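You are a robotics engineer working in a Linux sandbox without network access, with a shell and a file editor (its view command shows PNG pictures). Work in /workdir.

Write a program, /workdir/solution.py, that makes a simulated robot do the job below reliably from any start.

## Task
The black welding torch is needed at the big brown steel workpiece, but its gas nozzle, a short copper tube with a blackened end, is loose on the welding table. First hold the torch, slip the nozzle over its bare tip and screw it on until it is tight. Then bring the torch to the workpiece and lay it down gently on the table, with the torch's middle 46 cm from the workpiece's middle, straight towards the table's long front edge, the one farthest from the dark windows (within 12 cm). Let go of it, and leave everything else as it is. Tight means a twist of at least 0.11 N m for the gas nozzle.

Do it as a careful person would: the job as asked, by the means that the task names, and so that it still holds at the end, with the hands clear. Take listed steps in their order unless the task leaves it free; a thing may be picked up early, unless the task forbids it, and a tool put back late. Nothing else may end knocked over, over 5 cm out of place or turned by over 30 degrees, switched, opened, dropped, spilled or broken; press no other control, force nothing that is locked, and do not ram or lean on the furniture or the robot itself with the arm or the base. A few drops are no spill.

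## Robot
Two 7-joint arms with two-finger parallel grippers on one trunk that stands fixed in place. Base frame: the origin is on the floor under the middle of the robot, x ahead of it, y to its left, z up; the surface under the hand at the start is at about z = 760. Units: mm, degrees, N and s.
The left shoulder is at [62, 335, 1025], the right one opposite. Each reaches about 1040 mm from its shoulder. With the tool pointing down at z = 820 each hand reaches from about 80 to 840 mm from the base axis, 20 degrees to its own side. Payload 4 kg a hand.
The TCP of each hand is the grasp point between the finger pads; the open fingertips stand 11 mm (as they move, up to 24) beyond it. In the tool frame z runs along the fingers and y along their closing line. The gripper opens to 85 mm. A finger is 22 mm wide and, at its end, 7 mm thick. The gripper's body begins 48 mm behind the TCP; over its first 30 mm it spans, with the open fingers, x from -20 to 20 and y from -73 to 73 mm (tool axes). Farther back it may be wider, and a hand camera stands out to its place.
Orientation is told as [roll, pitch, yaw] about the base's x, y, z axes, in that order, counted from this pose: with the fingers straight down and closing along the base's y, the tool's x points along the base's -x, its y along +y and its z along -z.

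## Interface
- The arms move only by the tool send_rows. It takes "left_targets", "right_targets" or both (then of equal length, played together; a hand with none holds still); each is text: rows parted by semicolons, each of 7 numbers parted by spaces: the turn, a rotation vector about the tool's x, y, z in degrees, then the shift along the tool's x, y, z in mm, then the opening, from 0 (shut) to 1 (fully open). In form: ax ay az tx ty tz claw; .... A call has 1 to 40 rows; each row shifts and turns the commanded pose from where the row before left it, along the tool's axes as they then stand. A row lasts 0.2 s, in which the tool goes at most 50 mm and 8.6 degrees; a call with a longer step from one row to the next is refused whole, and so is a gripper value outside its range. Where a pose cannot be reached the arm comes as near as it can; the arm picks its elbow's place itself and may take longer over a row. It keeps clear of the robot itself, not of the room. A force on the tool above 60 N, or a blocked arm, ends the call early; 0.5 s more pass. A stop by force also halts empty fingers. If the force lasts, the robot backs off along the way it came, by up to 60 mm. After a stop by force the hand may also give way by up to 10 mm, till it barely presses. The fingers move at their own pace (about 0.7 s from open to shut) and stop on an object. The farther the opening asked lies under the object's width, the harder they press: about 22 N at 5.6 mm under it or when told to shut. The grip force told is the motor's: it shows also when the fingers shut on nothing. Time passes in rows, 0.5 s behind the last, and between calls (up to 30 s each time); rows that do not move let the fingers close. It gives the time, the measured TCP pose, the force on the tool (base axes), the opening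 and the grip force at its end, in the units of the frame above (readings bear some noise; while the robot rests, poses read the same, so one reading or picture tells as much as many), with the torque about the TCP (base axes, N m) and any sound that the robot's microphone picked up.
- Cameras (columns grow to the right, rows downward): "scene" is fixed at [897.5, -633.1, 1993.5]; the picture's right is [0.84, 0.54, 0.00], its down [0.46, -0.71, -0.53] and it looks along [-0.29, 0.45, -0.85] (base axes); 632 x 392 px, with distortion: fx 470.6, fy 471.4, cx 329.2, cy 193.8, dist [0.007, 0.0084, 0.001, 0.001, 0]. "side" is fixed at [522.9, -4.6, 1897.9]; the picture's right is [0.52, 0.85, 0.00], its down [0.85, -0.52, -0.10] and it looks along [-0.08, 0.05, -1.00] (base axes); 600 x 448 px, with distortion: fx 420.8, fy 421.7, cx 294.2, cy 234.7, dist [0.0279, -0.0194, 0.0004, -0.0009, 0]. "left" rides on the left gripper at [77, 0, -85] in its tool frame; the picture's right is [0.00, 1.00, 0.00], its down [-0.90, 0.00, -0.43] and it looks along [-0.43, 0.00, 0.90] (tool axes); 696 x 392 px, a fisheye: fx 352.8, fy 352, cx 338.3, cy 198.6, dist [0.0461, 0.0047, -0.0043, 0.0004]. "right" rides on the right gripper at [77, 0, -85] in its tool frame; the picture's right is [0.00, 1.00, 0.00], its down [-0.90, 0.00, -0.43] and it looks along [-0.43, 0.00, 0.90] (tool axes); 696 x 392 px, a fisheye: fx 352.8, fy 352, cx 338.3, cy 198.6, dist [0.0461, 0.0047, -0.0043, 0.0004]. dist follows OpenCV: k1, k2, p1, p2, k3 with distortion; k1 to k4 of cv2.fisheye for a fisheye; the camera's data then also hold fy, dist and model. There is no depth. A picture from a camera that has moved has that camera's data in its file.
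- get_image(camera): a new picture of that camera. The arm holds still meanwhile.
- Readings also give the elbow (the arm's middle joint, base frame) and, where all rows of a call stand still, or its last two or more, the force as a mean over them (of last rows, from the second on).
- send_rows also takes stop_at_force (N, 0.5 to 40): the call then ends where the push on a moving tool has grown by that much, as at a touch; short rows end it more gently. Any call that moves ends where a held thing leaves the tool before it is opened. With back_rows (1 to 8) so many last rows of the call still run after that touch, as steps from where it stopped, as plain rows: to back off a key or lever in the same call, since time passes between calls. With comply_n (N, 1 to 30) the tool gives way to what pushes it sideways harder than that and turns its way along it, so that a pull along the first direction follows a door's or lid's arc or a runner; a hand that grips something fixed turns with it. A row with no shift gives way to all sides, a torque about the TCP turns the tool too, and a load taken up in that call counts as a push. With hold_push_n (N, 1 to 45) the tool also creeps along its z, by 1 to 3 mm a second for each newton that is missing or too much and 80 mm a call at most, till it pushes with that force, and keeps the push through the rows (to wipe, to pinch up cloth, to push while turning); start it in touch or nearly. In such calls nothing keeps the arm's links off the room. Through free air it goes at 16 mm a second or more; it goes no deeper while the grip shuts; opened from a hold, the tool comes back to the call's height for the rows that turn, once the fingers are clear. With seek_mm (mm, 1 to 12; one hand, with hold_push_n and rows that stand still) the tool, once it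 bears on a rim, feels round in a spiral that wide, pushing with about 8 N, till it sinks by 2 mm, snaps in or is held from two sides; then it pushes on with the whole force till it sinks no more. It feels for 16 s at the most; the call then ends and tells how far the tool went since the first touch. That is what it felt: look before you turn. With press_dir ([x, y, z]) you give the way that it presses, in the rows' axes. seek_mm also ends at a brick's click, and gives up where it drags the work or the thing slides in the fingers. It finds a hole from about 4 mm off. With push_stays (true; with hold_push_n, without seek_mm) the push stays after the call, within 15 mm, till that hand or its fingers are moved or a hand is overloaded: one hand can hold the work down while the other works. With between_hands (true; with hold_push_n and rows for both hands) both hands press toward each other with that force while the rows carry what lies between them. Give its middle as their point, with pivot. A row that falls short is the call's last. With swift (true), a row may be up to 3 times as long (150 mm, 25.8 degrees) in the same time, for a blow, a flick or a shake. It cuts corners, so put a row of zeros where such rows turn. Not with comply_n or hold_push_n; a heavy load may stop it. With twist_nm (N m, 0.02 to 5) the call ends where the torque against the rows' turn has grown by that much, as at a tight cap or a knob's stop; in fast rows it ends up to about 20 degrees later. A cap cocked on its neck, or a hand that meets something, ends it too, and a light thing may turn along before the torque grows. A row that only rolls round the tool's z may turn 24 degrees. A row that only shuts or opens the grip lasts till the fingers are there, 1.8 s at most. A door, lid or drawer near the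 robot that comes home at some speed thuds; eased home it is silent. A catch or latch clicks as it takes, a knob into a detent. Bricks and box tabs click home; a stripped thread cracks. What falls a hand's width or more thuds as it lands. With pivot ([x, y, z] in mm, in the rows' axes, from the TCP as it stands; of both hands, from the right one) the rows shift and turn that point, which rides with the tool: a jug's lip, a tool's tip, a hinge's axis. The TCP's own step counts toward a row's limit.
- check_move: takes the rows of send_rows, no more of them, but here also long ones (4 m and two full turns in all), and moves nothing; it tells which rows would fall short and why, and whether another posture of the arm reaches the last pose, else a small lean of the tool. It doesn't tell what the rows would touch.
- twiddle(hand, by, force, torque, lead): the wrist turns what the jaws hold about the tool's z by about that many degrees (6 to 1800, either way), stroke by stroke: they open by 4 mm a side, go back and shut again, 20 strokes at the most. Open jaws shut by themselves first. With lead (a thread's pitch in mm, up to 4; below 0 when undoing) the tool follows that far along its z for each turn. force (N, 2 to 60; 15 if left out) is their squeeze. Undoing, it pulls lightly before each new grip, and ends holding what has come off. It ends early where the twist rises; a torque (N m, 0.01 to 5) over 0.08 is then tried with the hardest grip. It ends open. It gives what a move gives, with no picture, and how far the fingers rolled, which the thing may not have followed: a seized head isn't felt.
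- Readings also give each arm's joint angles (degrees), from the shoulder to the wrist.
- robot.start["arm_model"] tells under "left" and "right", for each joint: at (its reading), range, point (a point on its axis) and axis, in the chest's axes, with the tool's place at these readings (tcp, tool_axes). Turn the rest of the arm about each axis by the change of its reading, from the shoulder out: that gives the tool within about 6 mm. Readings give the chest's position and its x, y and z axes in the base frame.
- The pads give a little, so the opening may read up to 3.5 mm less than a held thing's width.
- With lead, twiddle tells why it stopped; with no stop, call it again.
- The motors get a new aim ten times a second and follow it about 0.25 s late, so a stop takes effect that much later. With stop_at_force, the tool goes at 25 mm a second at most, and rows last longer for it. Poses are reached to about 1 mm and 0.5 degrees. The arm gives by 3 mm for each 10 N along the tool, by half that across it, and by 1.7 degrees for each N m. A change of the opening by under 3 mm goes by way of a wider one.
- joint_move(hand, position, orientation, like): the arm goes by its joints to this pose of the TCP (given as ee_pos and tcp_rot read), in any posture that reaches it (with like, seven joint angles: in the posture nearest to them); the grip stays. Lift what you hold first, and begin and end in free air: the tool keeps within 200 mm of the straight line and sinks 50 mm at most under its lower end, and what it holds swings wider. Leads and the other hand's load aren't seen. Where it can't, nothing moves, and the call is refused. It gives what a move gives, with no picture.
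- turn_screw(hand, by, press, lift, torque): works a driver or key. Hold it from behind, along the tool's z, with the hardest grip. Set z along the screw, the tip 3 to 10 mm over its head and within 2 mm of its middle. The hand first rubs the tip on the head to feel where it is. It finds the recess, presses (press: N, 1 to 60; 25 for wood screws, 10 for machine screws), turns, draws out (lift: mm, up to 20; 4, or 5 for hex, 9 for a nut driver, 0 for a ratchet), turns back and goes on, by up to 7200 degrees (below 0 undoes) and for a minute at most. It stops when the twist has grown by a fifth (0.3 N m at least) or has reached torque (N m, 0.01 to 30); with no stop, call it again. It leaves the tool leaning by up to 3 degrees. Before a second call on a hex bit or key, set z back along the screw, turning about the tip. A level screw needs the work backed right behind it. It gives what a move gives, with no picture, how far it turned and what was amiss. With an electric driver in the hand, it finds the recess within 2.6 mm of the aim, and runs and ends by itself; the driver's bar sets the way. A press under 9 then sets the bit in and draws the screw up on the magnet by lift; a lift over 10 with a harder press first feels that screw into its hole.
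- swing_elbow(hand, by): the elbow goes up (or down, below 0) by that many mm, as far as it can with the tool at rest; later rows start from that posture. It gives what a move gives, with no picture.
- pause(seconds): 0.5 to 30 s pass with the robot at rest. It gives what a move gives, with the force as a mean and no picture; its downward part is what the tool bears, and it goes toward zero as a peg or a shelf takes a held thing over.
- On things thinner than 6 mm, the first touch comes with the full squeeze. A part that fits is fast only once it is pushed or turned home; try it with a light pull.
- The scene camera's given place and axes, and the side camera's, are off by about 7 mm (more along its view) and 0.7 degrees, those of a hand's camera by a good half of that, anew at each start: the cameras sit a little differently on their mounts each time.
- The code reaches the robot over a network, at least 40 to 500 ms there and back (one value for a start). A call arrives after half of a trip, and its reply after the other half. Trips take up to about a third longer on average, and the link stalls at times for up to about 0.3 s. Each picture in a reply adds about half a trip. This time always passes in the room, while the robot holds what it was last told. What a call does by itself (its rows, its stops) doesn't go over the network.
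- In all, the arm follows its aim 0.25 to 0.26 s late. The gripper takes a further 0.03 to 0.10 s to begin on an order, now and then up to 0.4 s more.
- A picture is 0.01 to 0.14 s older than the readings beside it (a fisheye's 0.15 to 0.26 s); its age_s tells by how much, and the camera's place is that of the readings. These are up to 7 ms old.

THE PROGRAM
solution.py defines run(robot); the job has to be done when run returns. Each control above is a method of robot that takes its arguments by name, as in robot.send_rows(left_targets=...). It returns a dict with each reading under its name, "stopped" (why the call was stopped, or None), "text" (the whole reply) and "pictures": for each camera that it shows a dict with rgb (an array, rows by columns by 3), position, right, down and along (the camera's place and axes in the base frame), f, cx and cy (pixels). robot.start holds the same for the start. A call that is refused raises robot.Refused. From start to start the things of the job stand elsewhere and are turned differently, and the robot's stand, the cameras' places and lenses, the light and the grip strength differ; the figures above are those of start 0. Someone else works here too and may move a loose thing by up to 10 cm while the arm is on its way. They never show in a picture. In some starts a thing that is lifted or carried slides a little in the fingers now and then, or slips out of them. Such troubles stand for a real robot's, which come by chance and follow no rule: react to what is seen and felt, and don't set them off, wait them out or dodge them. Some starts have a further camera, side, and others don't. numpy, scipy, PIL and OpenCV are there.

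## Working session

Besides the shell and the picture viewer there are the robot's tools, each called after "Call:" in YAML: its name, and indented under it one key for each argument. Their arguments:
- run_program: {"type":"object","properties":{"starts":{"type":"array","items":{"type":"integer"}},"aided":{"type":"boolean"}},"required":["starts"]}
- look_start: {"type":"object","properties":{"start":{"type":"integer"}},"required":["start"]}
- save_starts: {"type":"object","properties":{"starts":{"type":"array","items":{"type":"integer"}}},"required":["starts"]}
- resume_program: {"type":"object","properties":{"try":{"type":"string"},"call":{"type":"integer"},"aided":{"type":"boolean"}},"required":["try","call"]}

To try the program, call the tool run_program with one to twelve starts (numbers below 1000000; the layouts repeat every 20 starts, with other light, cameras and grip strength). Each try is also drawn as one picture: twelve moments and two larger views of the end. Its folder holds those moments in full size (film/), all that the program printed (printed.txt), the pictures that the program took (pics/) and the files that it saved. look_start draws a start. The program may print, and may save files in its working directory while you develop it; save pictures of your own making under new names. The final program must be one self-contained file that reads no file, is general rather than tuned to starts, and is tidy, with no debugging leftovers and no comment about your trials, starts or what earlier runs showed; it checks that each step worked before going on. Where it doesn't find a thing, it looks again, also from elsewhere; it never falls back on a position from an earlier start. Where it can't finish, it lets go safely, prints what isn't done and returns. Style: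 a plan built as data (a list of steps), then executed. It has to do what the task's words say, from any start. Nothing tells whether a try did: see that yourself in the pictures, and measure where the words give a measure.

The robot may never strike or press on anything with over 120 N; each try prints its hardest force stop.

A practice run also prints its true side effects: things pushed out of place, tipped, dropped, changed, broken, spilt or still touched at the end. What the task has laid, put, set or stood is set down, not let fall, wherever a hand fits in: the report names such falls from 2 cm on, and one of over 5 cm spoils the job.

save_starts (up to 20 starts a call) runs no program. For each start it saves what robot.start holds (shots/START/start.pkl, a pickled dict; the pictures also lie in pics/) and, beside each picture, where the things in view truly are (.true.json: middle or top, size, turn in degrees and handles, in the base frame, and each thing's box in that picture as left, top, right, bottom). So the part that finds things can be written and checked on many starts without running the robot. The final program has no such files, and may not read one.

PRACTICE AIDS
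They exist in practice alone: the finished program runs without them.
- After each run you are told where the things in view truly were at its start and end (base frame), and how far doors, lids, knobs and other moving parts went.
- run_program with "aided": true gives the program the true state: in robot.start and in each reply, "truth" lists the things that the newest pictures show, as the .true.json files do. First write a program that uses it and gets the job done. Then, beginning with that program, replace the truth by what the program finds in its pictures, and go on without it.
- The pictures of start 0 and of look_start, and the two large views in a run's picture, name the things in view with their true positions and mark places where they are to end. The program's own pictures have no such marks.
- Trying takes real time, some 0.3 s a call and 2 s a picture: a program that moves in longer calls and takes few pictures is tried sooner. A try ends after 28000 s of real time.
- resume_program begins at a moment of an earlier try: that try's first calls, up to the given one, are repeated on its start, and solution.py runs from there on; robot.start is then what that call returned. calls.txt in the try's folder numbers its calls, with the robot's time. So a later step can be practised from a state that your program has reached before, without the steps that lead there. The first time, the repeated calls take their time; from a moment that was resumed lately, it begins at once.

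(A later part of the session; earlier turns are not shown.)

Call:
run_program:
  starts: [101,102,104,107,109,111,114,115,116,117,118,119]

```text
start 101: the program ran to its end; ended at 233 s after 94 calls; force stops 0; side effects: none; picture: runs/045_start101/film.png
truly, at the start (base frame, mm): welding torch middle [521.0, -277.0, 771.0], turned -90.0 degrees; welding table top [736.0, -22.0, 760.0], turned -90.0 degrees; torch trigger middle [556.0, -263.0, 774.0], slid to -0.0 (shut 0.0, open 4.0); gas nozzle middle [550.0, 20.0, 793.0], turned -90.0 degrees
truly, at the end (base frame, mm): welding torch middle [785.0, 345.0, 774.0], turned 151.0 degrees; welding table top [736.0, -22.0, 760.0], turned -90.0 degrees; torch trigger middle [780.0, 307.0, 776.0], slid to -0.0 (shut 0.0, open 4.0); gas nozzle middle [755.0, 517.0, 772.0], turned -32.0 degrees
truly, parts that move: torch trigger slides from 0 (shut) to 4 (open) mm: -0 at the start, -0 to -0 on the way, -0 at the end
Step: find the workpiece
Step: take the nozzle
Step: hold the torch
Step: slip the nozzle over the tip
Step: screw the nozzle tight
Step: pass the torch to the left hand
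Step: lay the torch down at the workpiece
Done: the nozzle came tight after 525 degrees, and the torch lies 36 mm from its place.

start 102: the program ran to its end; ended at 257 s after 97 calls; force stops 0; side effects: none; picture: runs/045_start102/film.png
truly, at the start (base frame, mm): welding torch middle [521.0, -327.0, 771.0], turned -90.0 degrees; welding table top [736.0, -72.0, 760.0], turned -90.0 degrees; gas nozzle middle [550.0, -30.0, 793.0], turned -90.0 degrees; torch trigger middle [556.0, -313.0, 774.0], slid to -0.0 (shut 0.0, open 4.0); tee joint test piece middle [370.0, 470.0, 785.0], turned -90.0 degrees
truly, at the end (base frame, mm): welding torch middle [720.0, 362.0, 774.0], turned 154.0 degrees; welding table top [736.0, -72.0, 760.0], turned -90.0 degrees; torch trigger middle [716.0, 324.0, 776.0], slid to -0.0 (shut 0.0, open 4.0); gas nozzle middle [681.0, 533.0, 772.0], turned -27.0 degrees; tee joint test piece middle [370.0, 470.0, 785.0], turned -90.0 degrees
truly, parts that move: torch trigger slides from 0 (shut) to 4 (open) mm: -0 at the start, -0 to -0 on the way, -0 at the end
Step: find the workpiece
Step: take the nozzle
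Step: hold the torch
Step: slip the nozzle over the tip
Step: screw the nozzle tight
Step: pass the torch to the left hand
Step: lay the torch down at the workpiece
Done: the nozzle came tight after 538 degrees, and the torch lies 22 mm from its place.

start 104: the program ran to its end; ended at 347 s after 138 calls; force stops 0; side effects: none; picture: runs/045_start104/film.png
truly, at the start (base frame, mm): welding torch middle [521.0, -327.0, 771.0], turned -90.0 degrees; welding table top [736.0, -72.0, 760.0], turned -90.0 degrees; gas nozzle middle [550.0, -30.0, 793.0], turned -90.0 degrees; torch trigger middle [556.0, -313.0, 774.0], slid to -0.0 (shut 0.0, open 4.0)
truly, at the end (base frame, mm): welding torch middle [667.0, 327.0, 774.0], turned 157.0 degrees; welding table top [736.0, -72.0, 760.0], turned -90.0 degrees; torch trigger middle [665.0, 289.0, 776.0], slid to -0.0 (shut 0.0, open 4.0); gas nozzle middle [619.0, 495.0, 772.0], turned -24.0 degrees; tee joint test piece middle [370.0, 470.0, 785.0], turned -90.0 degrees
truly, parts that move: torch trigger slides from 0 (shut) to 4 (open) mm: -0 at the start, -0 to -0 on the way, -0 at the end
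Step: find the workpiece
Step: take the nozzle
Step: hold the torch
Step: slip the nozzle over the tip
Trouble: the nozzle has slid out along the fingers
Step: take the nozzle
Step: hold the torch
Step: slip the nozzle over the tip
Step: screw the nozzle tight
Step: pass the torch to the left hand
Step: lay the torch down at the workpiece
Done: the nozzle came tight after 535 degrees, and the torch lies 22 mm from its place.

start 107: the program ran to its end; ended at 238 s after 95 calls; force stops 0; side effects: none; picture: runs/045_start107/film.png
truly, at the start (base frame, mm): welding torch middle [571.0, -227.0, 771.0], turned -90.0 degrees; welding table top [786.0, 28.0, 760.0], turned -90.0 degrees; torch trigger middle [606.0, -213.0, 774.0], slid to -0.0 (shut 0.0, open 4.0); gas nozzle middle [600.0, 70.0, 793.0], turned -90.0 degrees
truly, at the end (base frame, mm): welding torch middle [785.0, 333.0, 774.0], turned 153.0 degrees; welding table top [786.0, 28.0, 760.0], turned -90.0 degrees; torch trigger middle [781.0, 296.0, 776.0], slid to -0.0 (shut 0.0, open 4.0); gas nozzle middle [748.0, 504.0, 772.0], turned -29.0 degrees
truly, parts that move: torch trigger slides from 0 (shut) to 4 (open) mm: -0 at the start, -0 to -0 on the way, -0 at the end
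Step: find the workpiece
Step: take the nozzle
Step: hold the torch
Step: slip the nozzle over the tip
Step: screw the nozzle tight
Step: pass the torch to the left hand
Step: lay the torch down at the workpiece
Done: the nozzle came tight after 524 degrees, and the torch lies 39 mm from its place.

start 109: the program ran to its end; ended at 2724 s after 738 calls; force stops 0; side effects: torch/cap on the floor; picture: runs/045_start109/film.png
truly, at the start (base frame, mm): welding torch middle [521.0, -327.0, 771.0], turned -90.0 degrees; welding table top [736.0, -72.0, 760.0], turned -90.0 degrees; torch trigger middle [556.0, -313.0, 774.0], slid to -0.0 (shut 0.0, open 4.0); gas nozzle middle [550.0, -30.0, 793.0], turned -90.0 degrees
truly, at the end (base frame, mm): welding torch middle [521.0, -321.0, 770.0], turned -99.0 degrees; welding table top [736.0, -72.0, 760.0], turned -90.0 degrees; torch trigger middle [557.0, -313.0, 774.0], slid to -0.0 (shut 0.0, open 4.0); tee joint test piece middle [370.0, 470.0, 785.0], turned -90.0 degrees
truly, parts that move: torch trigger slides from 0 (shut) to 4 (open) mm: -0 at the start, -0 to -0 on the way, -0 at the end
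Step: find the workpiece
Step: take the nozzle
Trouble: the nozzle slipped out of the left hand
Step: find the nozzle
Step: stand the nozzle up
Step: take the nozzle
Step: hold the torch
Step: slip the nozzle over the tip
Trouble: the nozzle did not go over the tip
Step: take the nozzle
Trouble: the nozzle slipped out of the left hand
Step: find the nozzle
Step: stand the nozzle up
Trouble: the nozzle slipped out of the left hand
Step: find the nozzle
Step: stand the nozzle up
Trouble: the nozzle slipped out of the left hand
Step: find the nozzle
Step: stand the nozzle up
Trouble: the nozzle slipped out of the left hand
Step: find the nozzle
Step: stand the nozzle up
Step: take the nozzle
Step: hold the torch
Step: slip the nozzle over the tip
Trouble: the nozzle slipped out of the left hand
Step: find the nozzle
Trouble: the nozzle was not found
Step: find the nozzle
Trouble: the nozzle was not found
Step: find the nozzle
Trouble: the nozzle was not found
Step: find the nozzle
Trouble: the nozzle was not found
Step: find the nozzle
Trouble: the nozzle was not found
Step: find the nozzle
Trouble: the nozzle was not found
Step: find the nozzle
Trouble: the nozzle was not found
Step: find the nozzle
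Trouble: the nozzle was not found
Not done: find the nozzle; stand the nozzle up; take the nozzle; hold the torch; slip the nozzle over the tip; screw the nozzle tight; pass the torch to the left hand; lay the torch down at the workpiece

start 111: the program ran to its end; ended at 234 s after 97 calls; force stops 0; side effects: none; picture: runs/045_start111/film.png
truly, at the start (base frame, mm): welding torch middle [521.0, -277.0, 771.0], turned -90.0 degrees; welding table top [736.0, -22.0, 760.0], turned -90.0 degrees; torch trigger middle [556.0, -263.0, 774.0], slid to -0.0 (shut 0.0, open 4.0); gas nozzle middle [550.0, 20.0, 793.0], turned -90.0 degrees
truly, at the end (base frame, mm): welding torch middle [691.0, 325.0, 774.0], turned 157.0 degrees; welding table top [736.0, -22.0, 760.0], turned -90.0 degrees; torch trigger middle [689.0, 287.0, 776.0], slid to -0.0 (shut 0.0, open 4.0); gas nozzle middle [643.0, 494.0, 772.0], turned -26.0 degrees; tee joint test piece middle [370.0, 520.0, 785.0], turned -90.0 degrees
truly, parts that move: torch trigger slides from 0 (shut) to 4 (open) mm: -0 at the start, -0 to -0 on the way, -0 at the end
Step: find the workpiece
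Step: take the nozzle
Step: hold the torch
Step: slip the nozzle over the tip
Step: screw the nozzle tight
Step: pass the torch to the left hand
Step: lay the torch down at the workpiece
Done: the nozzle came tight after 525 degrees, and the torch lies 32 mm from its place.

start 114: the program ran to its end; ended at 243 s after 95 calls; force stops 0; side effects: none; picture: runs/045_start114/film.png
truly, at the start (base frame, mm): welding torch middle [571.0, -277.0, 771.0], turned -90.0 degrees; welding table top [786.0, -22.0, 760.0], turned -90.0 degrees; torch trigger middle [606.0, -263.0, 774.0], slid to -0.0 (shut 0.0, open 4.0); gas nozzle middle [600.0, 20.0, 793.0], turned -90.0 degrees
truly, at the end (base frame, mm): welding torch middle [786.0, 347.0, 774.0], turned 152.0 degrees; welding table top [786.0, -22.0, 760.0], turned -90.0 degrees; torch trigger middle [782.0, 310.0, 776.0], slid to -0.0 (shut 0.0, open 4.0); gas nozzle middle [752.0, 519.0, 772.0], turned -31.0 degrees; tee joint test piece middle [420.0, 520.0, 785.0], turned -90.0 degrees
truly, parts that move: torch trigger slides from 0 (shut) to 4 (open) mm: -0 at the start, -0 to -0 on the way, -0 at the end
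Step: find the workpiece
Step: take the nozzle
Step: hold the torch
Step: slip the nozzle over the tip
Step: screw the nozzle tight
Step: pass the torch to the left hand
Step: lay the torch down at the workpiece
Done: the nozzle came tight after 525 degrees, and the torch lies 35 mm from its place.

start 115: the program ran to its end; ended at 337 s after 143 calls; force stops 0; side effects: none; picture: runs/045_start115/film.png
truly, at the start (base frame, mm): welding torch middle [471.0, -277.0, 771.0], turned -90.0 degrees; welding table top [686.0, -22.0, 760.0], turned -90.0 degrees; torch trigger middle [506.0, -263.0, 774.0], slid to -0.0 (shut 0.0, open 4.0); gas nozzle middle [500.0, 20.0, 793.0], turned -90.0 degrees
truly, at the end (base frame, mm): welding torch middle [620.0, 302.0, 774.0], turned 155.0 degrees; welding table top [686.0, -22.0, 760.0], turned -90.0 degrees; torch trigger middle [617.0, 264.0, 776.0], slid to -0.0 (shut 0.0, open 4.0); gas nozzle middle [578.0, 472.0, 772.0], turned -27.0 degrees; tee joint test piece middle [320.0, 520.0, 785.0], turned -90.0 degrees
truly, parts that move: torch trigger slides from 0 (shut) to 4 (open) mm: -0 at the start, -0 to -0 on the way, -0 at the end
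Step: find the workpiece
Step: take the nozzle
Step: hold the torch
Step: slip the nozzle over the tip
Step: screw the nozzle tight
Step: pass the torch to the left hand
Step: lay the torch down at the workpiece
Trouble: the torch slipped out of the left hand
Step: find the torch
Step: lay the torch down at the workpiece
Trouble: the torch slipped out of the left hand
Step: find the torch
Step: lay the torch down at the workpiece
Step: lay the torch down at the workpiece
Done: the nozzle came tight after 616 degrees, and the torch lies 19 mm from its place.

start 116: the program ran to its end; ended at 282 s after 115 calls; force stops 0; side effects: none; picture: runs/045_start116/film.png
truly, at the start (base frame, mm): welding torch middle [471.0, -277.0, 771.0], turned -90.0 degrees; welding table top [686.0, -22.0, 760.0], turned -90.0 degrees; gas nozzle middle [500.0, 20.0, 793.0], turned -90.0 degrees; torch trigger middle [506.0, -263.0, 774.0], slid to -0.0 (shut 0.0, open 4.0)
truly, at the end (base frame, mm): welding torch middle [662.0, 276.0, 774.0], turned 159.0 degrees; welding table top [686.0, -22.0, 760.0], turned -90.0 degrees; torch trigger middle [662.0, 239.0, 776.0], slid to -0.0 (shut 0.0, open 4.0); gas nozzle middle [607.0, 443.0, 772.0], turned -23.0 degrees
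truly, parts that move: torch trigger slides from 0 (shut) to 4 (open) mm: -0 at the start, -0 to -0 on the way, -0 at the end
Step: find the workpiece
Step: take the nozzle
Step: hold the torch
Step: slip the nozzle over the tip
Step: screw the nozzle tight
Step: pass the torch to the left hand
Step: lay the torch down at the workpiece
Step: find the torch
Step: lay the torch down at the workpiece
Done: the nozzle came tight after 524 degrees, and the torch lies 28 mm from its place.

start 117: the program ran to its end; ended at 248 s after 94 calls; force stops 0; side effects: none; picture: runs/045_start117/film.png
truly, at the start (base frame, mm): welding torch middle [521.0, -277.0, 771.0], turned -90.0 degrees; welding table top [736.0, -22.0, 760.0], turned -90.0 degrees; torch trigger middle [556.0, -263.0, 774.0], slid to -0.0 (shut 0.0, open 4.0); gas nozzle middle [550.0, 20.0, 793.0], turned -90.0 degrees
truly, at the end (base frame, mm): welding torch middle [672.0, 330.0, 774.0], turned 155.0 degrees; welding table top [736.0, -22.0, 760.0], turned -90.0 degrees; torch trigger middle [669.0, 292.0, 776.0], slid to -0.0 (shut 0.0, open 4.0); gas nozzle middle [630.0, 500.0, 772.0], turned -28.0 degrees; tee joint test piece middle [370.0, 520.0, 785.0], turned -90.0 degrees
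truly, parts that move: torch trigger slides from 0 (shut) to 4 (open) mm: -0 at the start, -0 to -0 on the way, -0 at the end
Step: find the workpiece
Step: take the nozzle
Step: hold the torch
Step: slip the nozzle over the tip
Step: screw the nozzle tight
Step: pass the torch to the left hand
Step: lay the torch down at the workpiece
Done: the nozzle came tight after 525 degrees, and the torch lies 20 mm from its place.

start 118: the program ran to its end; ended at 676 s after 294 calls; force stops 0; side effects: none; picture: runs/045_start118/film.png
truly, at the start (base frame, mm): welding torch middle [471.0, -277.0, 771.0], turned -90.0 degrees; welding table top [686.0, -22.0, 760.0], turned -90.0 degrees; torch trigger middle [506.0, -263.0, 774.0], slid to -0.0 (shut 0.0, open 4.0); gas nozzle middle [500.0, 20.0, 793.0], turned -90.0 degrees
truly, at the end (base frame, mm): welding torch middle [722.0, 368.0, 774.0], turned 153.0 degrees; welding table top [686.0, -22.0, 760.0], turned -90.0 degrees; torch trigger middle [718.0, 331.0, 776.0], slid to -0.0 (shut 0.0, open 4.0); gas nozzle middle [685.0, 540.0, 772.0], turned 172.0 degrees
truly, parts that move: torch trigger slides from 0 (shut) to 4 (open) mm: -0 at the start, -0 to -0 on the way, -0 at the end
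Step: find the workpiece
Step: take the nozzle
Step: hold the torch
Trouble: the torch slipped out of the right hand
Step: find the torch
Step: hold the torch
Step: slip the nozzle over the tip
Trouble: the nozzle has slid out along the fingers
Step: take the nozzle
Trouble: the nozzle slipped out of the left hand
Step: find the nozzle
Step: stand the nozzle up
Step: stand the nozzle up
Trouble: the nozzle slipped out of the left hand
Step: find the nozzle
Step: stand the nozzle up
Trouble: the nozzle slipped out of the left hand
Step: find the nozzle
Step: stand the nozzle up
Step: take the nozzle
Trouble: the nozzle slipped out of the left hand
Step: find the nozzle
Step: take the nozzle
Trouble: the nozzle slipped out of the left hand
Step: find the nozzle
Step: stand the nozzle up
Trouble: the nozzle slipped out of the left hand
Step: find the nozzle
Step: stand the nozzle up
Step: take the nozzle
Trouble: the nozzle slipped out of the left hand
Step: find the nozzle
Step: take the nozzle
Step: hold the torch
Step: slip the nozzle over the tip
Step: screw the nozzle tight
Step: pass the torch to the left hand
Step: lay the torch down at the workpiece
Done: the nozzle came tight after 537 degrees, and the torch lies 13 mm from its place.

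start 119: the program ran to its end; ended at 233 s after 93 calls; force stops 0; side effects: none; picture: runs/045_start119/film.png
truly, at the start (base frame, mm): welding torch middle [521.0, -327.0, 771.0], turned -90.0 degrees; welding table top [736.0, -72.0, 760.0], turned -90.0 degrees; torch trigger middle [556.0, -313.0, 774.0], slid to -0.0 (shut 0.0, open 4.0); gas nozzle middle [550.0, -30.0, 793.0], turned -90.0 degrees; tee joint test piece middle [370.0, 470.0, 785.0], turned -90.0 degrees
truly, at the end (base frame, mm): welding torch middle [771.0, 365.0, 774.0], turned 151.0 degrees; welding table top [736.0, -72.0, 760.0], turned -90.0 degrees; torch trigger middle [766.0, 327.0, 776.0], slid to -0.0 (shut 0.0, open 4.0); gas nozzle middle [739.0, 537.0, 772.0], turned -31.0 degrees; tee joint test piece middle [370.0, 470.0, 785.0], turned -90.0 degrees
truly, parts that move: torch trigger slides from 0 (shut) to 4 (open) mm: -0 at the start, -0 to -0 on the way, -0 at the end
Step: find the workpiece
Step: take the nozzle
Step: hold the torch
Step: slip the nozzle over the tip
Step: screw the nozzle tight
Step: pass the torch to the left hand
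Step: lay the torch down at the workpiece
Done: the nozzle came tight after 525 degrees, and the torch lies 12 mm from its place.
```

```bash
cd /workdir; python3 - <<'E'
import numpy as np
G={0:(652,397),1:(841,341),2:(735,381),3:(760,393),4:(688,349),5:(760,339),6:(816,389),7:(809,337),8:(623,372),9:(688,342),10:(593,396),11:(690,341),12:(822,351),13:(836,338),14:(811,341),15:(634,281),16:(657,281),17:(685,346),18:(721,371),19:(777,370)}
R={101:(785,345),102:(720,362),104:(667,327),107:(785,333),111:(691,325),114:(786,347),115:(620,302),116:(662,276),117:(672,330),118:(722,368),119:(771,365)}
for k,v in R.items(): e=np.array(v)-G[k%20]; print(k,e,round(np.linalg.norm(e)))
E
ls runs/045_start109; head -5 runs/045_start109/calls.txt | cut -c1-300; grep -n -i "left the tool\|thud\|stopped" runs/045_start109/calls.txt | cut -c1-220 | head -30
```

```text
101 [-56   4] 56
102 [-15 -19] 24
104 [-21 -22] 30
107 [-24  -4] 24
111 [  1 -16] 16
114 [-25   6] 26
115 [-14  21] 25
116 [ 5 -5] 7
117 [-13 -16] 21
118 [ 1 -3] 3
119 [-6 -5] 8
calls.txt
film
film.png
pics
printed.txt
solution.py
1 4.4 s joint_move
2 5.6 s pause
3 5.7 s get_image
4 8.7 s joint_move
5 9.9 s pause
```

View /workdir/runs/045_start109/film.png

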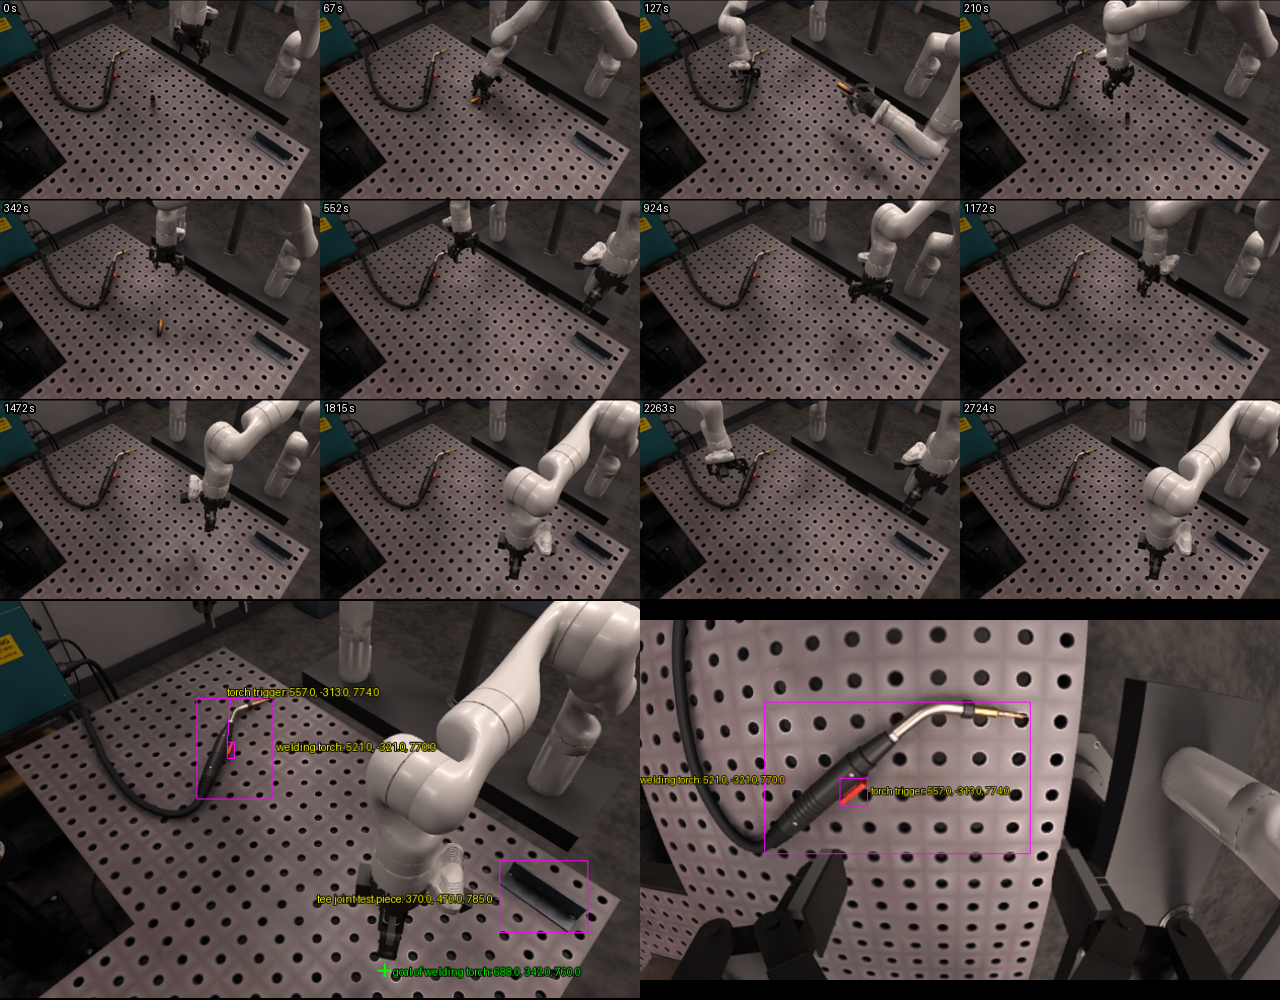

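```bash
cd /workdir && ls runs/045_start109/pics | wc -l; ls runs/045_start109/pics | sed -n 1,140p | grep png | tr '\n' ' '; echo; awk '$2>330 && $2<560' runs/045_start109/calls.txt | tr '\n' ';'; cat runs/045_start109/pics/$(ls runs/045_start109/pics | grep json | sed -n 20p) | head -c 700
```

```text
420
000_left.png 000_right.png 000_scene.png 000_side.png 004_left.png 007_left.png 011_right.png 015_left.png 018_left.png 031_left.png 035_left.png 038_left.png 054_left.png 057_left.png 068_right.png 071_right.png 080_left.png 084_left.png 087_left.png 091_left.png 103_right.png 115_left.png 118_left.png 127_left.png 131_left.png 134_left.png 144_left.png 148_left.png 151_left.png 166_left.png 170_left.png 173_left.png 182_left.png 185_left.png 188_left.png 202_left.png 205_left.png 213_right.png 216_right.png 224_left.png 227_left.png 238_right.png 243_left.png 246_left.png 249_left.png 254_right.png 257_right.png 261_right.png 264_right.png 267_right.png 271_right.png 274_right.png 277_right.png 281_right.png 285_left.png 288_left.png 291_left.png 295_left.png 298_left.png 301_left.png 305_left.png 308_left.png 311_left.png 317_left.png 320_left.png 323_left.png 328_right.png 331_right.png 334_right.png 337_right.png 
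142 333.5 s send_rows;143 334.7 s send_rows;144 336.4 s send_rows;145 338.1 s send_rows;146 338.9 s send_rows;147 342.3 s joint_move;148 343.5 s pause;149 343.6 s get_image;150 353.9 s joint_move;151 355.1 s pause;152 355.2 s get_image;153 358.1 s send_rows;154 359.2 s pause;155 359.4 s get_image;156 364.3 s send_rows;157 365.6 s send_rows;158 367.2 s send_rows;159 377.8 s joint_move;160 379.7 s send_rows;161 385.6 s send_rows;162 387.1 s send_rows;163 388.5 s send_rows;164 389.8 s send_rows;165 394.9 s joint_move;166 396.1 s pause;167 396.2 s get_image;168 399.7 s send_rows;169 400.9 s pause;170 401.0 s get_image;171 405.5 s send_rows;172 406.9 s send_rows;173 408.6 s send_rows;174 414.1 s joint_move;175 420.4 s joint_move;176 421.6 s pause;177 421.7 s get_image;178 424.3 s send_rows;179 425.4 s pause;180 425.5 s get_image;181 430.2 s send_rows;182 431.5 s send_rows;183 433.7 s send_rows;184 438.0 s send_rows;185 439.2 s send_rows;186 440.4 s pause;187 440.5 s get_image;188 445.5 s send_rows;189 446.6 s pause;190 446.8 s get_image;191 450.8 s send_rows;192 452.4 s send_rows;193 454.1 s send_rows;194 463.0 s joint_move;195 467.3 s send_rows;196 470.4 s send_rows;197 472.6 s send_rows;198 474.4 s send_rows;199 475.5 s pause;200 475.7 s get_image;201 483.8 s joint_move;202 486.1 s joint_move;203 487.2 s pause;204 487.4 s get_image;205 494.9 s joint_move;206 496.1 s pause;207 496.2 s get_image;208 507.3 s joint_move;209 508.5 s pause;210 508.6 s get_image;211 523.4 s joint_move;212 533.0 s joint_move;213 534.1 s pause;214 534.3 s get_image;215 539.6 s joint_move;216 540.8 s pause;217 541.0 s get_image;218 550.4 s joint_move;219 551.6 s pause;220 551.7 s get_image;{"position": [393.5, 166.4, 999.0], "right": [-0.3404, 0.0632, -0.9381], "down": [0.8428, 0.4628, -0.2747], "along":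 [0.4168, -0.8842, -0.2108], "f": 352.8, "cx": 338.3, "cy": 198.6, "fy": 352.0, "dist": [0.0461, 0.0047, -0.0043, 0.0004], "model": "fisheye", "age_s": 0.219}
```

```bash
cd /workdir && cmp solution.py dev/final_v1.py && echo same && wc -l solution.py src/*.py && ls runs | tail -15 && ls runs/045_start109/pics | tail -30
```

```text
same
  1209 solution.py
   128 src/p1_base.py
   175 src/p2_cam.py
   230 src/p3_find.py
   185 src/p4_arm.py
   491 src/p5_job.py
    81 src/p9_dev.py
  2499 total
042_start23
043_start23
044_start23
045_start101
045_start102
045_start104
045_start107
045_start109
045_start111
045_start114
045_start115
045_start116
045_start117
045_start118
045_start119
760_right.json
760_right.png
763_right.json
763_right.png
766_right.json
766_right.png
769_right.json
769_right.png
772_right.json
772_right.png
775_right.json
775_right.png
779_left.json
779_left.png
782_left.json
782_left.png
785_left.json
785_left.png
788_left.json
788_left.png
792_left.json
792_left.png
795_left.json
795_left.png
798_left.json
798_left.png
801_left.json
801_left.png
804_left.json
804_left.png
```

```bash
cd /workdir && cat solution.py | sed -n 1,420p
```

```text
"""Screw the gas nozzle onto the welding torch, then lay the torch down at the workpiece.

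The left hand takes the nozzle and the right hand holds the torch out to it. The right hand then
passes the torch over by way of the table, and the left hand brings it to its place. All things
are found with the hand cameras, whose mounts are calibrated on the table's grid of holes.
Units: mm, degrees, N and N m; positions are in the robot's base frame unless noted.
"""
from collections import namedtuple

import cv2
import numpy as np
from scipy.optimize import least_squares
from scipy.spatial.transform import Rotation

# Shapes of round parts, as (from, to, radius at from, radius at to) along their axes.
HANDLE = [(-95, -30, 13.0, 17.0), (-30, 93, 18.5, 18.5), (93, 112, 16.0, 16.0), (112, 150, 15.0, 10.0)]
BARE_TIP = [(0, 31, 5.6, 5.6), (31, 63, 3.1, 2.5)]                       # from the torch's collar on
FITTED_NOZZLE = [(1, 43, 11.4, 11.4), (43, 68, 11.4, 9.3)]               # likewise

# The rings seen on the nozzle, as (distance from the mouth, radius, kind, half of the arc in view).
NOZZLE_RINGS = [(-0.3, 11.3, "edge", 60), (3.8, 11.4, "edge", 60), (15, 11.4, "edge", 60),
                (41.5, 11.3, "line", 60), (66, 9.3, "edge", 175), (66, 6.2, "edge", 175)]

# The torch's own axes: x along the handle to the neck, y to the side of the trigger and the bend.
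HANDLE_RADIUS = 18.5
TRIGGER_AT = 60.0
TORCH_MIDDLE = np.array([94.7, 37.5, 0.0])
COLLAR = np.array([246.0, 32.5, 0.0])
TIP_WAY = np.array([1.0, 1.0, 0.0]) / np.sqrt(2)
TORCH_GRIP = 16.0          # along the handle: near the balance point, and clear of the trigger
TORCH_LEAN = 11.5          # a lying torch is rolled until its tip is on the table
THREAD_START, BRASS_END, WIRE_END = 4.0, 31.0, 74.0
NOZZLE_RADIUS, NOZZLE_LENGTH, NOZZLE_GRIP = 11.4, 66.0, 41.0

HOLE_PITCH, HOLE_RADIUS, HOLE_CHAMFER = 50.8, 8.0, 1.2
TABLE_HEIGHT_GUESS = 760.0
WEB_WIDTH, WEB_SETBACK = 345.0, 150.0      # the workpiece's upright plate, behind its front edge
WEB_OFFSET = 30.0                          # the web's middle is this far left of the workpiece's

X, Y, Z = np.eye(3)


class Trouble(Exception):
    """A step did not have the effect that it should have."""


class Refusal(Trouble):
    """The robot turned a call down, and nothing moved."""


# ---------------------------------------------------------------------------------------------
# Geometry

def unit(vector):
    vector = np.asarray(vector, float)
    return vector / np.linalg.norm(vector)


def turn(axis, degrees):
    return Rotation.from_rotvec(unit(axis) * np.radians(degrees)).as_matrix()


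def turn_between(start, end):
    """The rotation vector from one orientation to another, in degrees about the first one's axes."""
    return np.degrees(Rotation.from_matrix(start.T @ end).as_rotvec())


def heading(degrees):
    return turn(Z, degrees) @ X


def bearing(vector):
    return np.degrees(np.arctan2(vector[1], vector[0]))


def level(vector):
    return np.array([vector[0], vector[1], 0.0])


def at_height(point, height):
    return level(point) + height * Z


def tool_axes(along, camera_side):
    """The tool's orientation with its fingers along one direction and its camera toward another."""
    z = unit(along)
    x = unit(camera_side - z * np.dot(camera_side, z))
    return np.column_stack([x, np.cross(z, x), z])


def facing(degrees, lean=0.0):
    """Fingers down with the camera looking toward a bearing, and leaning that way if asked."""
    return tool_axes(-Z, -heading(degrees)) @ turn(Y, -lean)


def torch_axes(ahead, toward_bend, lean):
    """The torch's orientation with its handle level and its bend raised by an angle."""
    side = np.cross(Z, ahead)
    bend = unit(side * np.sign(side @ toward_bend) + Z * np.tan(np.radians(lean)))
    return np.column_stack([ahead, bend, np.cross(ahead, bend)])


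def to_axes(roll_pitch_yaw):
    return Rotation.from_euler("xyz", roll_pitch_yaw, degrees=True).as_matrix() @ facing(0)


def to_angles(axes):
    return Rotation.from_matrix(axes @ facing(0).T).as_euler("xyz", degrees=True)


def outline_gap(eye, rays, origin, axis, shape):
    """How far each ray passes outside a round part's outline; below zero where it hits the part."""
    cos = rays @ axis
    sin = np.sqrt(np.maximum(1 - cos * cos, 1e-6))
    offset = eye - origin
    across = np.cross(axis, rays) @ offset / sin
    along = (offset @ axis - cos * (rays @ offset)) / sin ** 2
    squash = np.maximum(abs(cos), 0.15)
    gap = np.full(len(rays), np.inf)
    for start, end, first, last in shape:
        nearest = np.clip(along, start, end)
        radius = first + (last - first) * (nearest - start) / (end - start)
        beyond = (along - nearest) * sin / squash
        distance = np.hypot(beyond, across) + 1e-9
        gap = np.minimum(gap, (distance - radius) * distance / (np.hypot(beyond / squash, across) + 1e-9))
    return gap


# ---------------------------------------------------------------------------------------------
# Cameras

class Camera:
    """A hand's fisheye camera, with its mount and the table as calibrated from the holes it saw."""

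    def __init__(self, picture, tcp, axes):
        self.focal = np.array([picture["f"], picture["fy"]])
        self.centre = np.array([picture["cx"], picture["cy"]])
        self.dist = np.asarray(picture["dist"], float)
        given = np.column_stack([picture["right"], picture["down"], picture["along"]])
        self.given_place = axes.T @ (np.asarray(picture["position"]) - tcp)
        self.given_axes = Rotation.from_matrix(axes.T @ given).as_matrix()
        rows, columns = np.indices(picture["rgb"].shape[:2])
        self.pixel_rays = self.rays(np.stack([columns, rows], axis=-1))
        self.mount_error = np.zeros(6)
        self.grid = None                      # a hole's x and y, the rows' bearing, the table's height
        self.guide = None                     # a camera whose grid this one takes over
        self.table_colour = None
        self.sightings = []

    @property
    def table_height(self):
        return TABLE_HEIGHT_GUESS if self.grid is None else self.grid[3]

    def mount(self):
        tilt = Rotation.from_rotvec(np.radians(self.mount_error[3:])).as_matrix()
        return self.given_place + self.mount_error[:3], self.given_axes @ tilt

    def stretch(self, angle):
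        return 1 + sum(k * angle ** (2 * i + 2) for i, k in enumerate(self.dist[:4]))

    def rays(self, pixels):
        flat = (np.asarray(pixels, float) - self.centre) / self.focal
        radius = angle = np.linalg.norm(flat, axis=-1, keepdims=True) + 1e-12
        for _ in range(8):
            angle = radius / self.stretch(angle)
        return np.concatenate([flat * np.sin(angle) / radius, np.cos(angle)], axis=-1)

    def pixels(self, points):
        radius = np.linalg.norm(points[..., :2], axis=-1, keepdims=True) + 1e-9
        angle = np.arctan2(radius, points[..., 2:])
        return points[..., :2] * angle * self.stretch(angle) / radius * self.focal + self.centre

    def off_grid(self, points):
        """The offsets of points on the table from their nearest holes."""
        local = (points[..., :2] - self.grid[:2]) @ turn(Z, self.grid[2])[:2, :2]
        return (local + HOLE_PITCH / 2) % HOLE_PITCH - HOLE_PITCH / 2

    def learn(self, view):
        """Add the holes in a view to those seen before, and fit the mount and the grid to them all."""
        if self.guide:
            self.grid = self.guide.grid
        holes = view.holes()
        if len(holes) < (5 if self.sightings else 12):
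            return
        if self.grid is None:
            self.grid = self.rough_grid(view, holes)
        if not self.sightings:
            between = view.on_plane(holes, self.table_height) + heading(self.grid[2]) * HOLE_PITCH / 2
            self.table_colour = np.nanmedian(view.sample(view.rgb, between), axis=0)
        self.sightings.append((view, holes))

        def misfit(values):
            self.mount_error = values[:6]
            self.grid = self.grid if self.guide else values[6:]
            errors = [self.off_grid(seen.on_plane(pixels, self.table_height - HOLE_CHAMFER)).ravel()
                      * min(1, np.sqrt(25 / len(pixels))) for seen, pixels in self.sightings]
            return np.concatenate(errors + [values[:3] * 0.03, values[3:6] * 0.3])

        values = self.mount_error if self.guide else np.r_[self.mount_error, self.grid]
        for scale in (4.0, 0.4):
            values = least_squares(misfit, values, loss="cauchy", f_scale=scale, max_nfev=30).x
        misfit(values)

    @staticmethod
    def rough_grid(view, holes):
        points = view.on_plane(holes, TABLE_HEIGHT_GUESS)
        steps = points[:, None] - points[None]
        lengths = np.linalg.norm(steps, axis=-1) + 1e6 * np.eye(len(points))
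        steps = steps[np.arange(len(points)), lengths.argmin(axis=1)]
        angle = np.degrees(np.angle(np.exp(4j * np.arctan2(steps[:, 1], steps[:, 0])).sum())) / 4
        eye = view.pose()[0]
        height = eye[2] - (eye[2] - TABLE_HEIGHT_GUESS) * HOLE_PITCH / np.median(lengths.min(axis=1))
        points = view.on_plane(holes, height)
        nearest = points[np.linalg.norm(points - np.median(points, axis=0), axis=1).argmin()]
        return np.array([nearest[0], nearest[1], angle, height])


class View:
    """One picture from a hand's camera, with the hand's pose and opening at that time."""

    def __init__(self, camera, rgb, tcp, axes, width):
        self.camera, self.rgb = camera, rgb.astype(np.float32)
        self.tcp, self.axes, self.width = tcp, axes, width

    def pose(self):
        place, axes = self.camera.mount()
        return self.tcp + self.axes @ place, self.axes @ axes

    def rays(self):
        return self.camera.pixel_rays @ self.pose()[1].T

    def on_plane(self, pixels, height):
        """Where the rays through some pixels, or through all if None, meet a level plane."""
        eye, axes = self.pose()
        rays = self.rays() if pixels is None else self.camera.rays(pixels) @ axes.T
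        return eye + rays * (height - eye[2]) / np.minimum(rays[..., 2:], -1e-3)

    def sample(self, image, points):
        """An image's values where some points appear in it; NaN outside the picture."""
        eye, axes = self.pose()
        pixels = self.camera.pixels((points - eye) @ axes).astype(np.float32)
        flat = pixels.reshape(-1, pixels.shape[-2], 2)
        values = cv2.remap(np.float32(image), flat[..., 0], flat[..., 1], cv2.INTER_LINEAR,
                           borderValue=(np.nan,) * 3)
        return values.reshape(points.shape[:-1] + image.shape[2:])

    def hidden(self):
        """The pixels that the gripper, and a nozzle between its shut fingers, may cover."""
        place, axes = self.camera.mount()
        x, y, z = np.moveaxis(self.camera.pixel_rays @ axes.T, -1, 0)
        inner, reach = (self.width / 2 - 4, 16) if self.width > 70 else (0, NOZZLE_GRIP + 6)
        enter, leave = ((side - place[0]) / np.minimum(x, -1e-3) for side in (14, -14))
        meet = np.maximum(enter, inner / (abs(y) + 1e-9))
        return (place[2] + z * enter < -35) | ((meet < leave) & (place[2] + z * meet < reach))

    def balanced(self):
        """The colours, scaled so that the table is about 1 in each."""
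        return self.rgb / self.camera.table_colour

    def warmth(self):
        """High on copper, brass and rust, about 0 on the table."""
        red, _, blue = np.moveaxis(self.balanced(), -1, 0)
        return (red - blue) / (red + blue + 0.2)

    def redness(self):
        red, green, blue = np.moveaxis(self.balanced(), -1, 0)
        return (red - np.maximum(green, blue) - abs(green - blue)) / (red + 0.2)

    def shade(self):
        """The blue light in each pixel as a share of that of the bright surface around it."""
        blue = self.rgb[..., 2]
        small = cv2.medianBlur(cv2.resize(blue, None, fx=0.25, fy=0.25, interpolation=cv2.INTER_AREA), 5)
        small = cv2.morphologyEx(cv2.medianBlur(small, 5), cv2.MORPH_CLOSE, np.ones((41, 41)))
        return blue / (cv2.resize(cv2.blur(small, (9, 9)), blue.shape[::-1]) + 1)

    def things(self):
        """1 where something covers the table, 0 on the table, NaN on holes and the gripper."""
        mask = np.clip((0.72 - self.shade()) / 0.4, 0, 1)
        offsets = self.camera.off_grid(self.on_plane(None, self.camera.table_height))
        mask[(np.linalg.norm(offsets, axis=-1) < HOLE_RADIUS + 2) | self.hidden()] = np.nan
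        return mask

    def holes(self):
        """The pixels at the middles of the table's holes."""
        height = self.camera.table_height
        usable = ~self.hidden() & (self.rays()[..., 2] < -0.6)
        usable[[0, -1]] = usable[:, [0, -1]] = False
        contours, _ = cv2.findContours(np.uint8(self.shade() < 0.48), cv2.RETR_LIST, cv2.CHAIN_APPROX_NONE)
        middles = []
        for contour in (contour[:, 0] for contour in contours if len(contour) >= 16):
            if not usable[contour[:, 1], contour[:, 0]].all():
                continue
            rim = self.on_plane(contour, height)[:, :2]
            mean = rim.mean(axis=0)
            terms = np.c_[2 * (rim - mean), np.ones(len(rim))]
            middle = mean + np.linalg.lstsq(terms, ((rim - mean) ** 2).sum(axis=1), rcond=None)[0][:2]
            radii = np.linalg.norm(rim - middle, axis=1)
            if abs(radii.mean() - HOLE_RADIUS) < 2 and radii.std() < 0.6:
                middles.append([*middle, height])
        eye, axes = self.pose()
        return self.camera.pixels((np.reshape(middles, (-1, 3)) - eye) @ axes)


# ---------------------------------------------------------------------------------------------
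# Finding things

Part = namedtuple("Part", "origin axis")
Torch = namedtuple("Torch", "origin axes")


def near_pixels(view, mask, part, shape, margin):
    """The camera's place, and the rays and mask values of the pixels on or near a round part."""
    eye, axes = view.pose()
    sight = part.origin + part.axis * (shape[0][0] + shape[-1][1]) / 2 - eye
    spread = ((shape[-1][1] - shape[0][0]) / 2 + 20 + margin) / np.linalg.norm(sight)
    chosen = view.camera.pixel_rays @ (unit(sight) @ axes) > np.sqrt(max(1 - spread ** 2, 0))
    chosen &= ~np.isnan(mask)
    rays, values = view.camera.pixel_rays[chosen] @ axes.T, mask[chosen]
    chosen = outline_gap(eye, rays, *part, shape) < margin
    return eye, rays[chosen], values[chosen]


def match(view, mask, part, shape):
    """How much fuller a mask is inside a part's outline than just around it, from -1 to 1."""
    eye, rays, values = near_pixels(view, mask, part, shape, 6)
    inside = outline_gap(eye, rays, *part, shape) < 0
    if min(inside.sum(), (~inside).sum()) < 20:
        return -1.0
    return values[inside].mean() - values[~inside].mean()


def fit_part(views, masks, part, shape, shifts, swings, margins=(6, 2.5)):
    """Shift and swing a round part in the given directions until its outlines fit the masks."""
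    ways = np.reshape(list(shifts) + list(swings), (-1, 3))

    def moved(start, values):
        steps = values[:-1, None] * ways
        return Part(start.origin + steps[:len(shifts)].sum(axis=0),
                    unit(start.axis + steps[len(shifts):].sum(axis=0) / 50))

    def misfit(values, start, samples, blur):
        trial = moved(start, values)
        errors = [seen - 0.5 + 0.5 * np.tanh((outline_gap(eye, rays, *trial, shape) - values[-1]) / (2 * blur))
                  for eye, rays, seen in samples]
        return np.concatenate(errors + [values * 0.05])

    for margin in margins:
        samples = [near_pixels(view, mask, part, shape, margin) for view, mask in zip(views, masks)]
        pixel = np.linalg.norm(part.origin - samples[0][0]) / views[0].camera.focal[0]
        result = least_squares(misfit, np.zeros(len(ways) + 1), loss="soft_l1", f_scale=0.3, max_nfev=25,
                               args=(part, samples, max(0.6 * pixel, margin / 8)))
        part = moved(part, result.x)
    return part


def blobs(view, mask, height):
    """The points that each patch of a mask covers on a level plane within the arms' reach."""
    count, labels = cv2.connectedComponents(np.uint8(mask & ~view.hidden()))
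    plane = view.on_plane(None, height)
    for label in np.flatnonzero(np.bincount(labels.ravel())[1:count] >= 25) + 1:
        points = plane[labels == label]
        if 100 < points[:, 0].mean() < 1000 and abs(points[:, 1].mean()) < 800:
            yield points


def extent(points):
    """The middle, long direction, length and width of a patch of points."""
    way, side = np.linalg.svd(points - points.mean(axis=0), full_matrices=False)[2][:2]
    low, high = np.percentile(points @ np.column_stack([way, side]), [0.5, 99.5], axis=0)
    middle = at_height(way * (low + high)[0] / 2 + side * (low + high)[1] / 2, points[0, 2])
    return (middle, unit(level(way)), *(high - low))


def find_torch(view):
    """The torch lying on the table, known by its red trigger, black handle and thin neck, or None."""
    height = view.camera.table_height + HANDLE_RADIUS
    red, shade = view.redness() > 0.3, np.where(view.hidden(), np.nan, view.shade())
    things = np.where(cv2.dilate(np.uint8(red), np.ones((5, 5))), np.nan, view.things())
    found, best = None, 0.35
    for points in blobs(view, red, height):
        trigger, way, length, width = extent(points)
        if not (38 < length < 62 and width < 20):
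            continue
        sheen = int(26 * view.camera.focal[0] / np.linalg.norm(trigger - view.pose()[0])) | 1
        brush = cv2.getStructuringElement(cv2.MORPH_ELLIPSE, (sheen, sheen))
        mask = cv2.morphologyEx(np.nan_to_num(things), cv2.MORPH_CLOSE, brush) + 0 * things
        side = np.cross(Z, way)
        guesses = []
        for beside in (trigger + 23 * side, trigger - 23 * side):
            # The table shows beside the thin neck, where the thick tail covers it at the other end.
            ends = beside + np.array([way, -way])[:, None] * np.arange(95, 140, 3)[:, None]
            light = sum(np.nan_to_num(view.sample(shade, ends + flank * side), nan=0.48) for flank in (-11, 11))
            ahead = way if light.sum(axis=1).argmax() == 0 else -way
            guesses.append(Part(beside - TRIGGER_AT * ahead, ahead))
        guess = max(guesses, key=lambda part: match(view, mask, part, HANDLE))
        handle = fit_part([view], [mask], guess, HANDLE, [side], [side], margins=(12, 4))
        score = match(view, mask, handle, HANDLE)
        if score > best:
            origin = handle.origin + handle.axis * ((trigger - handle.origin) @ handle.axis - TRIGGER_AT)
            found, best = Torch(origin, torch_axes(handle.axis, trigger - origin, -TORCH_LEAN)), score
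    return found


def stands(nozzle):
    return nozzle.axis[2] > 0.5


def ring_images(view, blur):
    """How strongly each pixel is on an edge between two colours, and on a thin bright line."""
    red, green, blue = np.moveaxis(cv2.GaussianBlur(np.log(view.rgb + 8), (0, 0), blur), -1, 0)
    tones = np.dstack([(red + green + blue) / 3, 2 * (red - green), red - blue])
    edge = np.linalg.norm(np.dstack([cv2.Sobel(tones, -1, 1, 0), cv2.Sobel(tones, -1, 0, 1)]), axis=-1) * blur / 8
    line = np.maximum(-cv2.Sobel(tones[..., 0], -1, 0, 2), 0) * blur ** 2 / 4
    return {"edge": edge / (edge + 0.12), "line": line / (line + 0.06)}


def lattice(counts):
    """All whole-numbered points of a box that reaches so far to each side of zero."""
    return np.reshape(np.meshgrid(*(np.arange(-count, count + 1) for count in counts)), (len(counts), -1)).T
```

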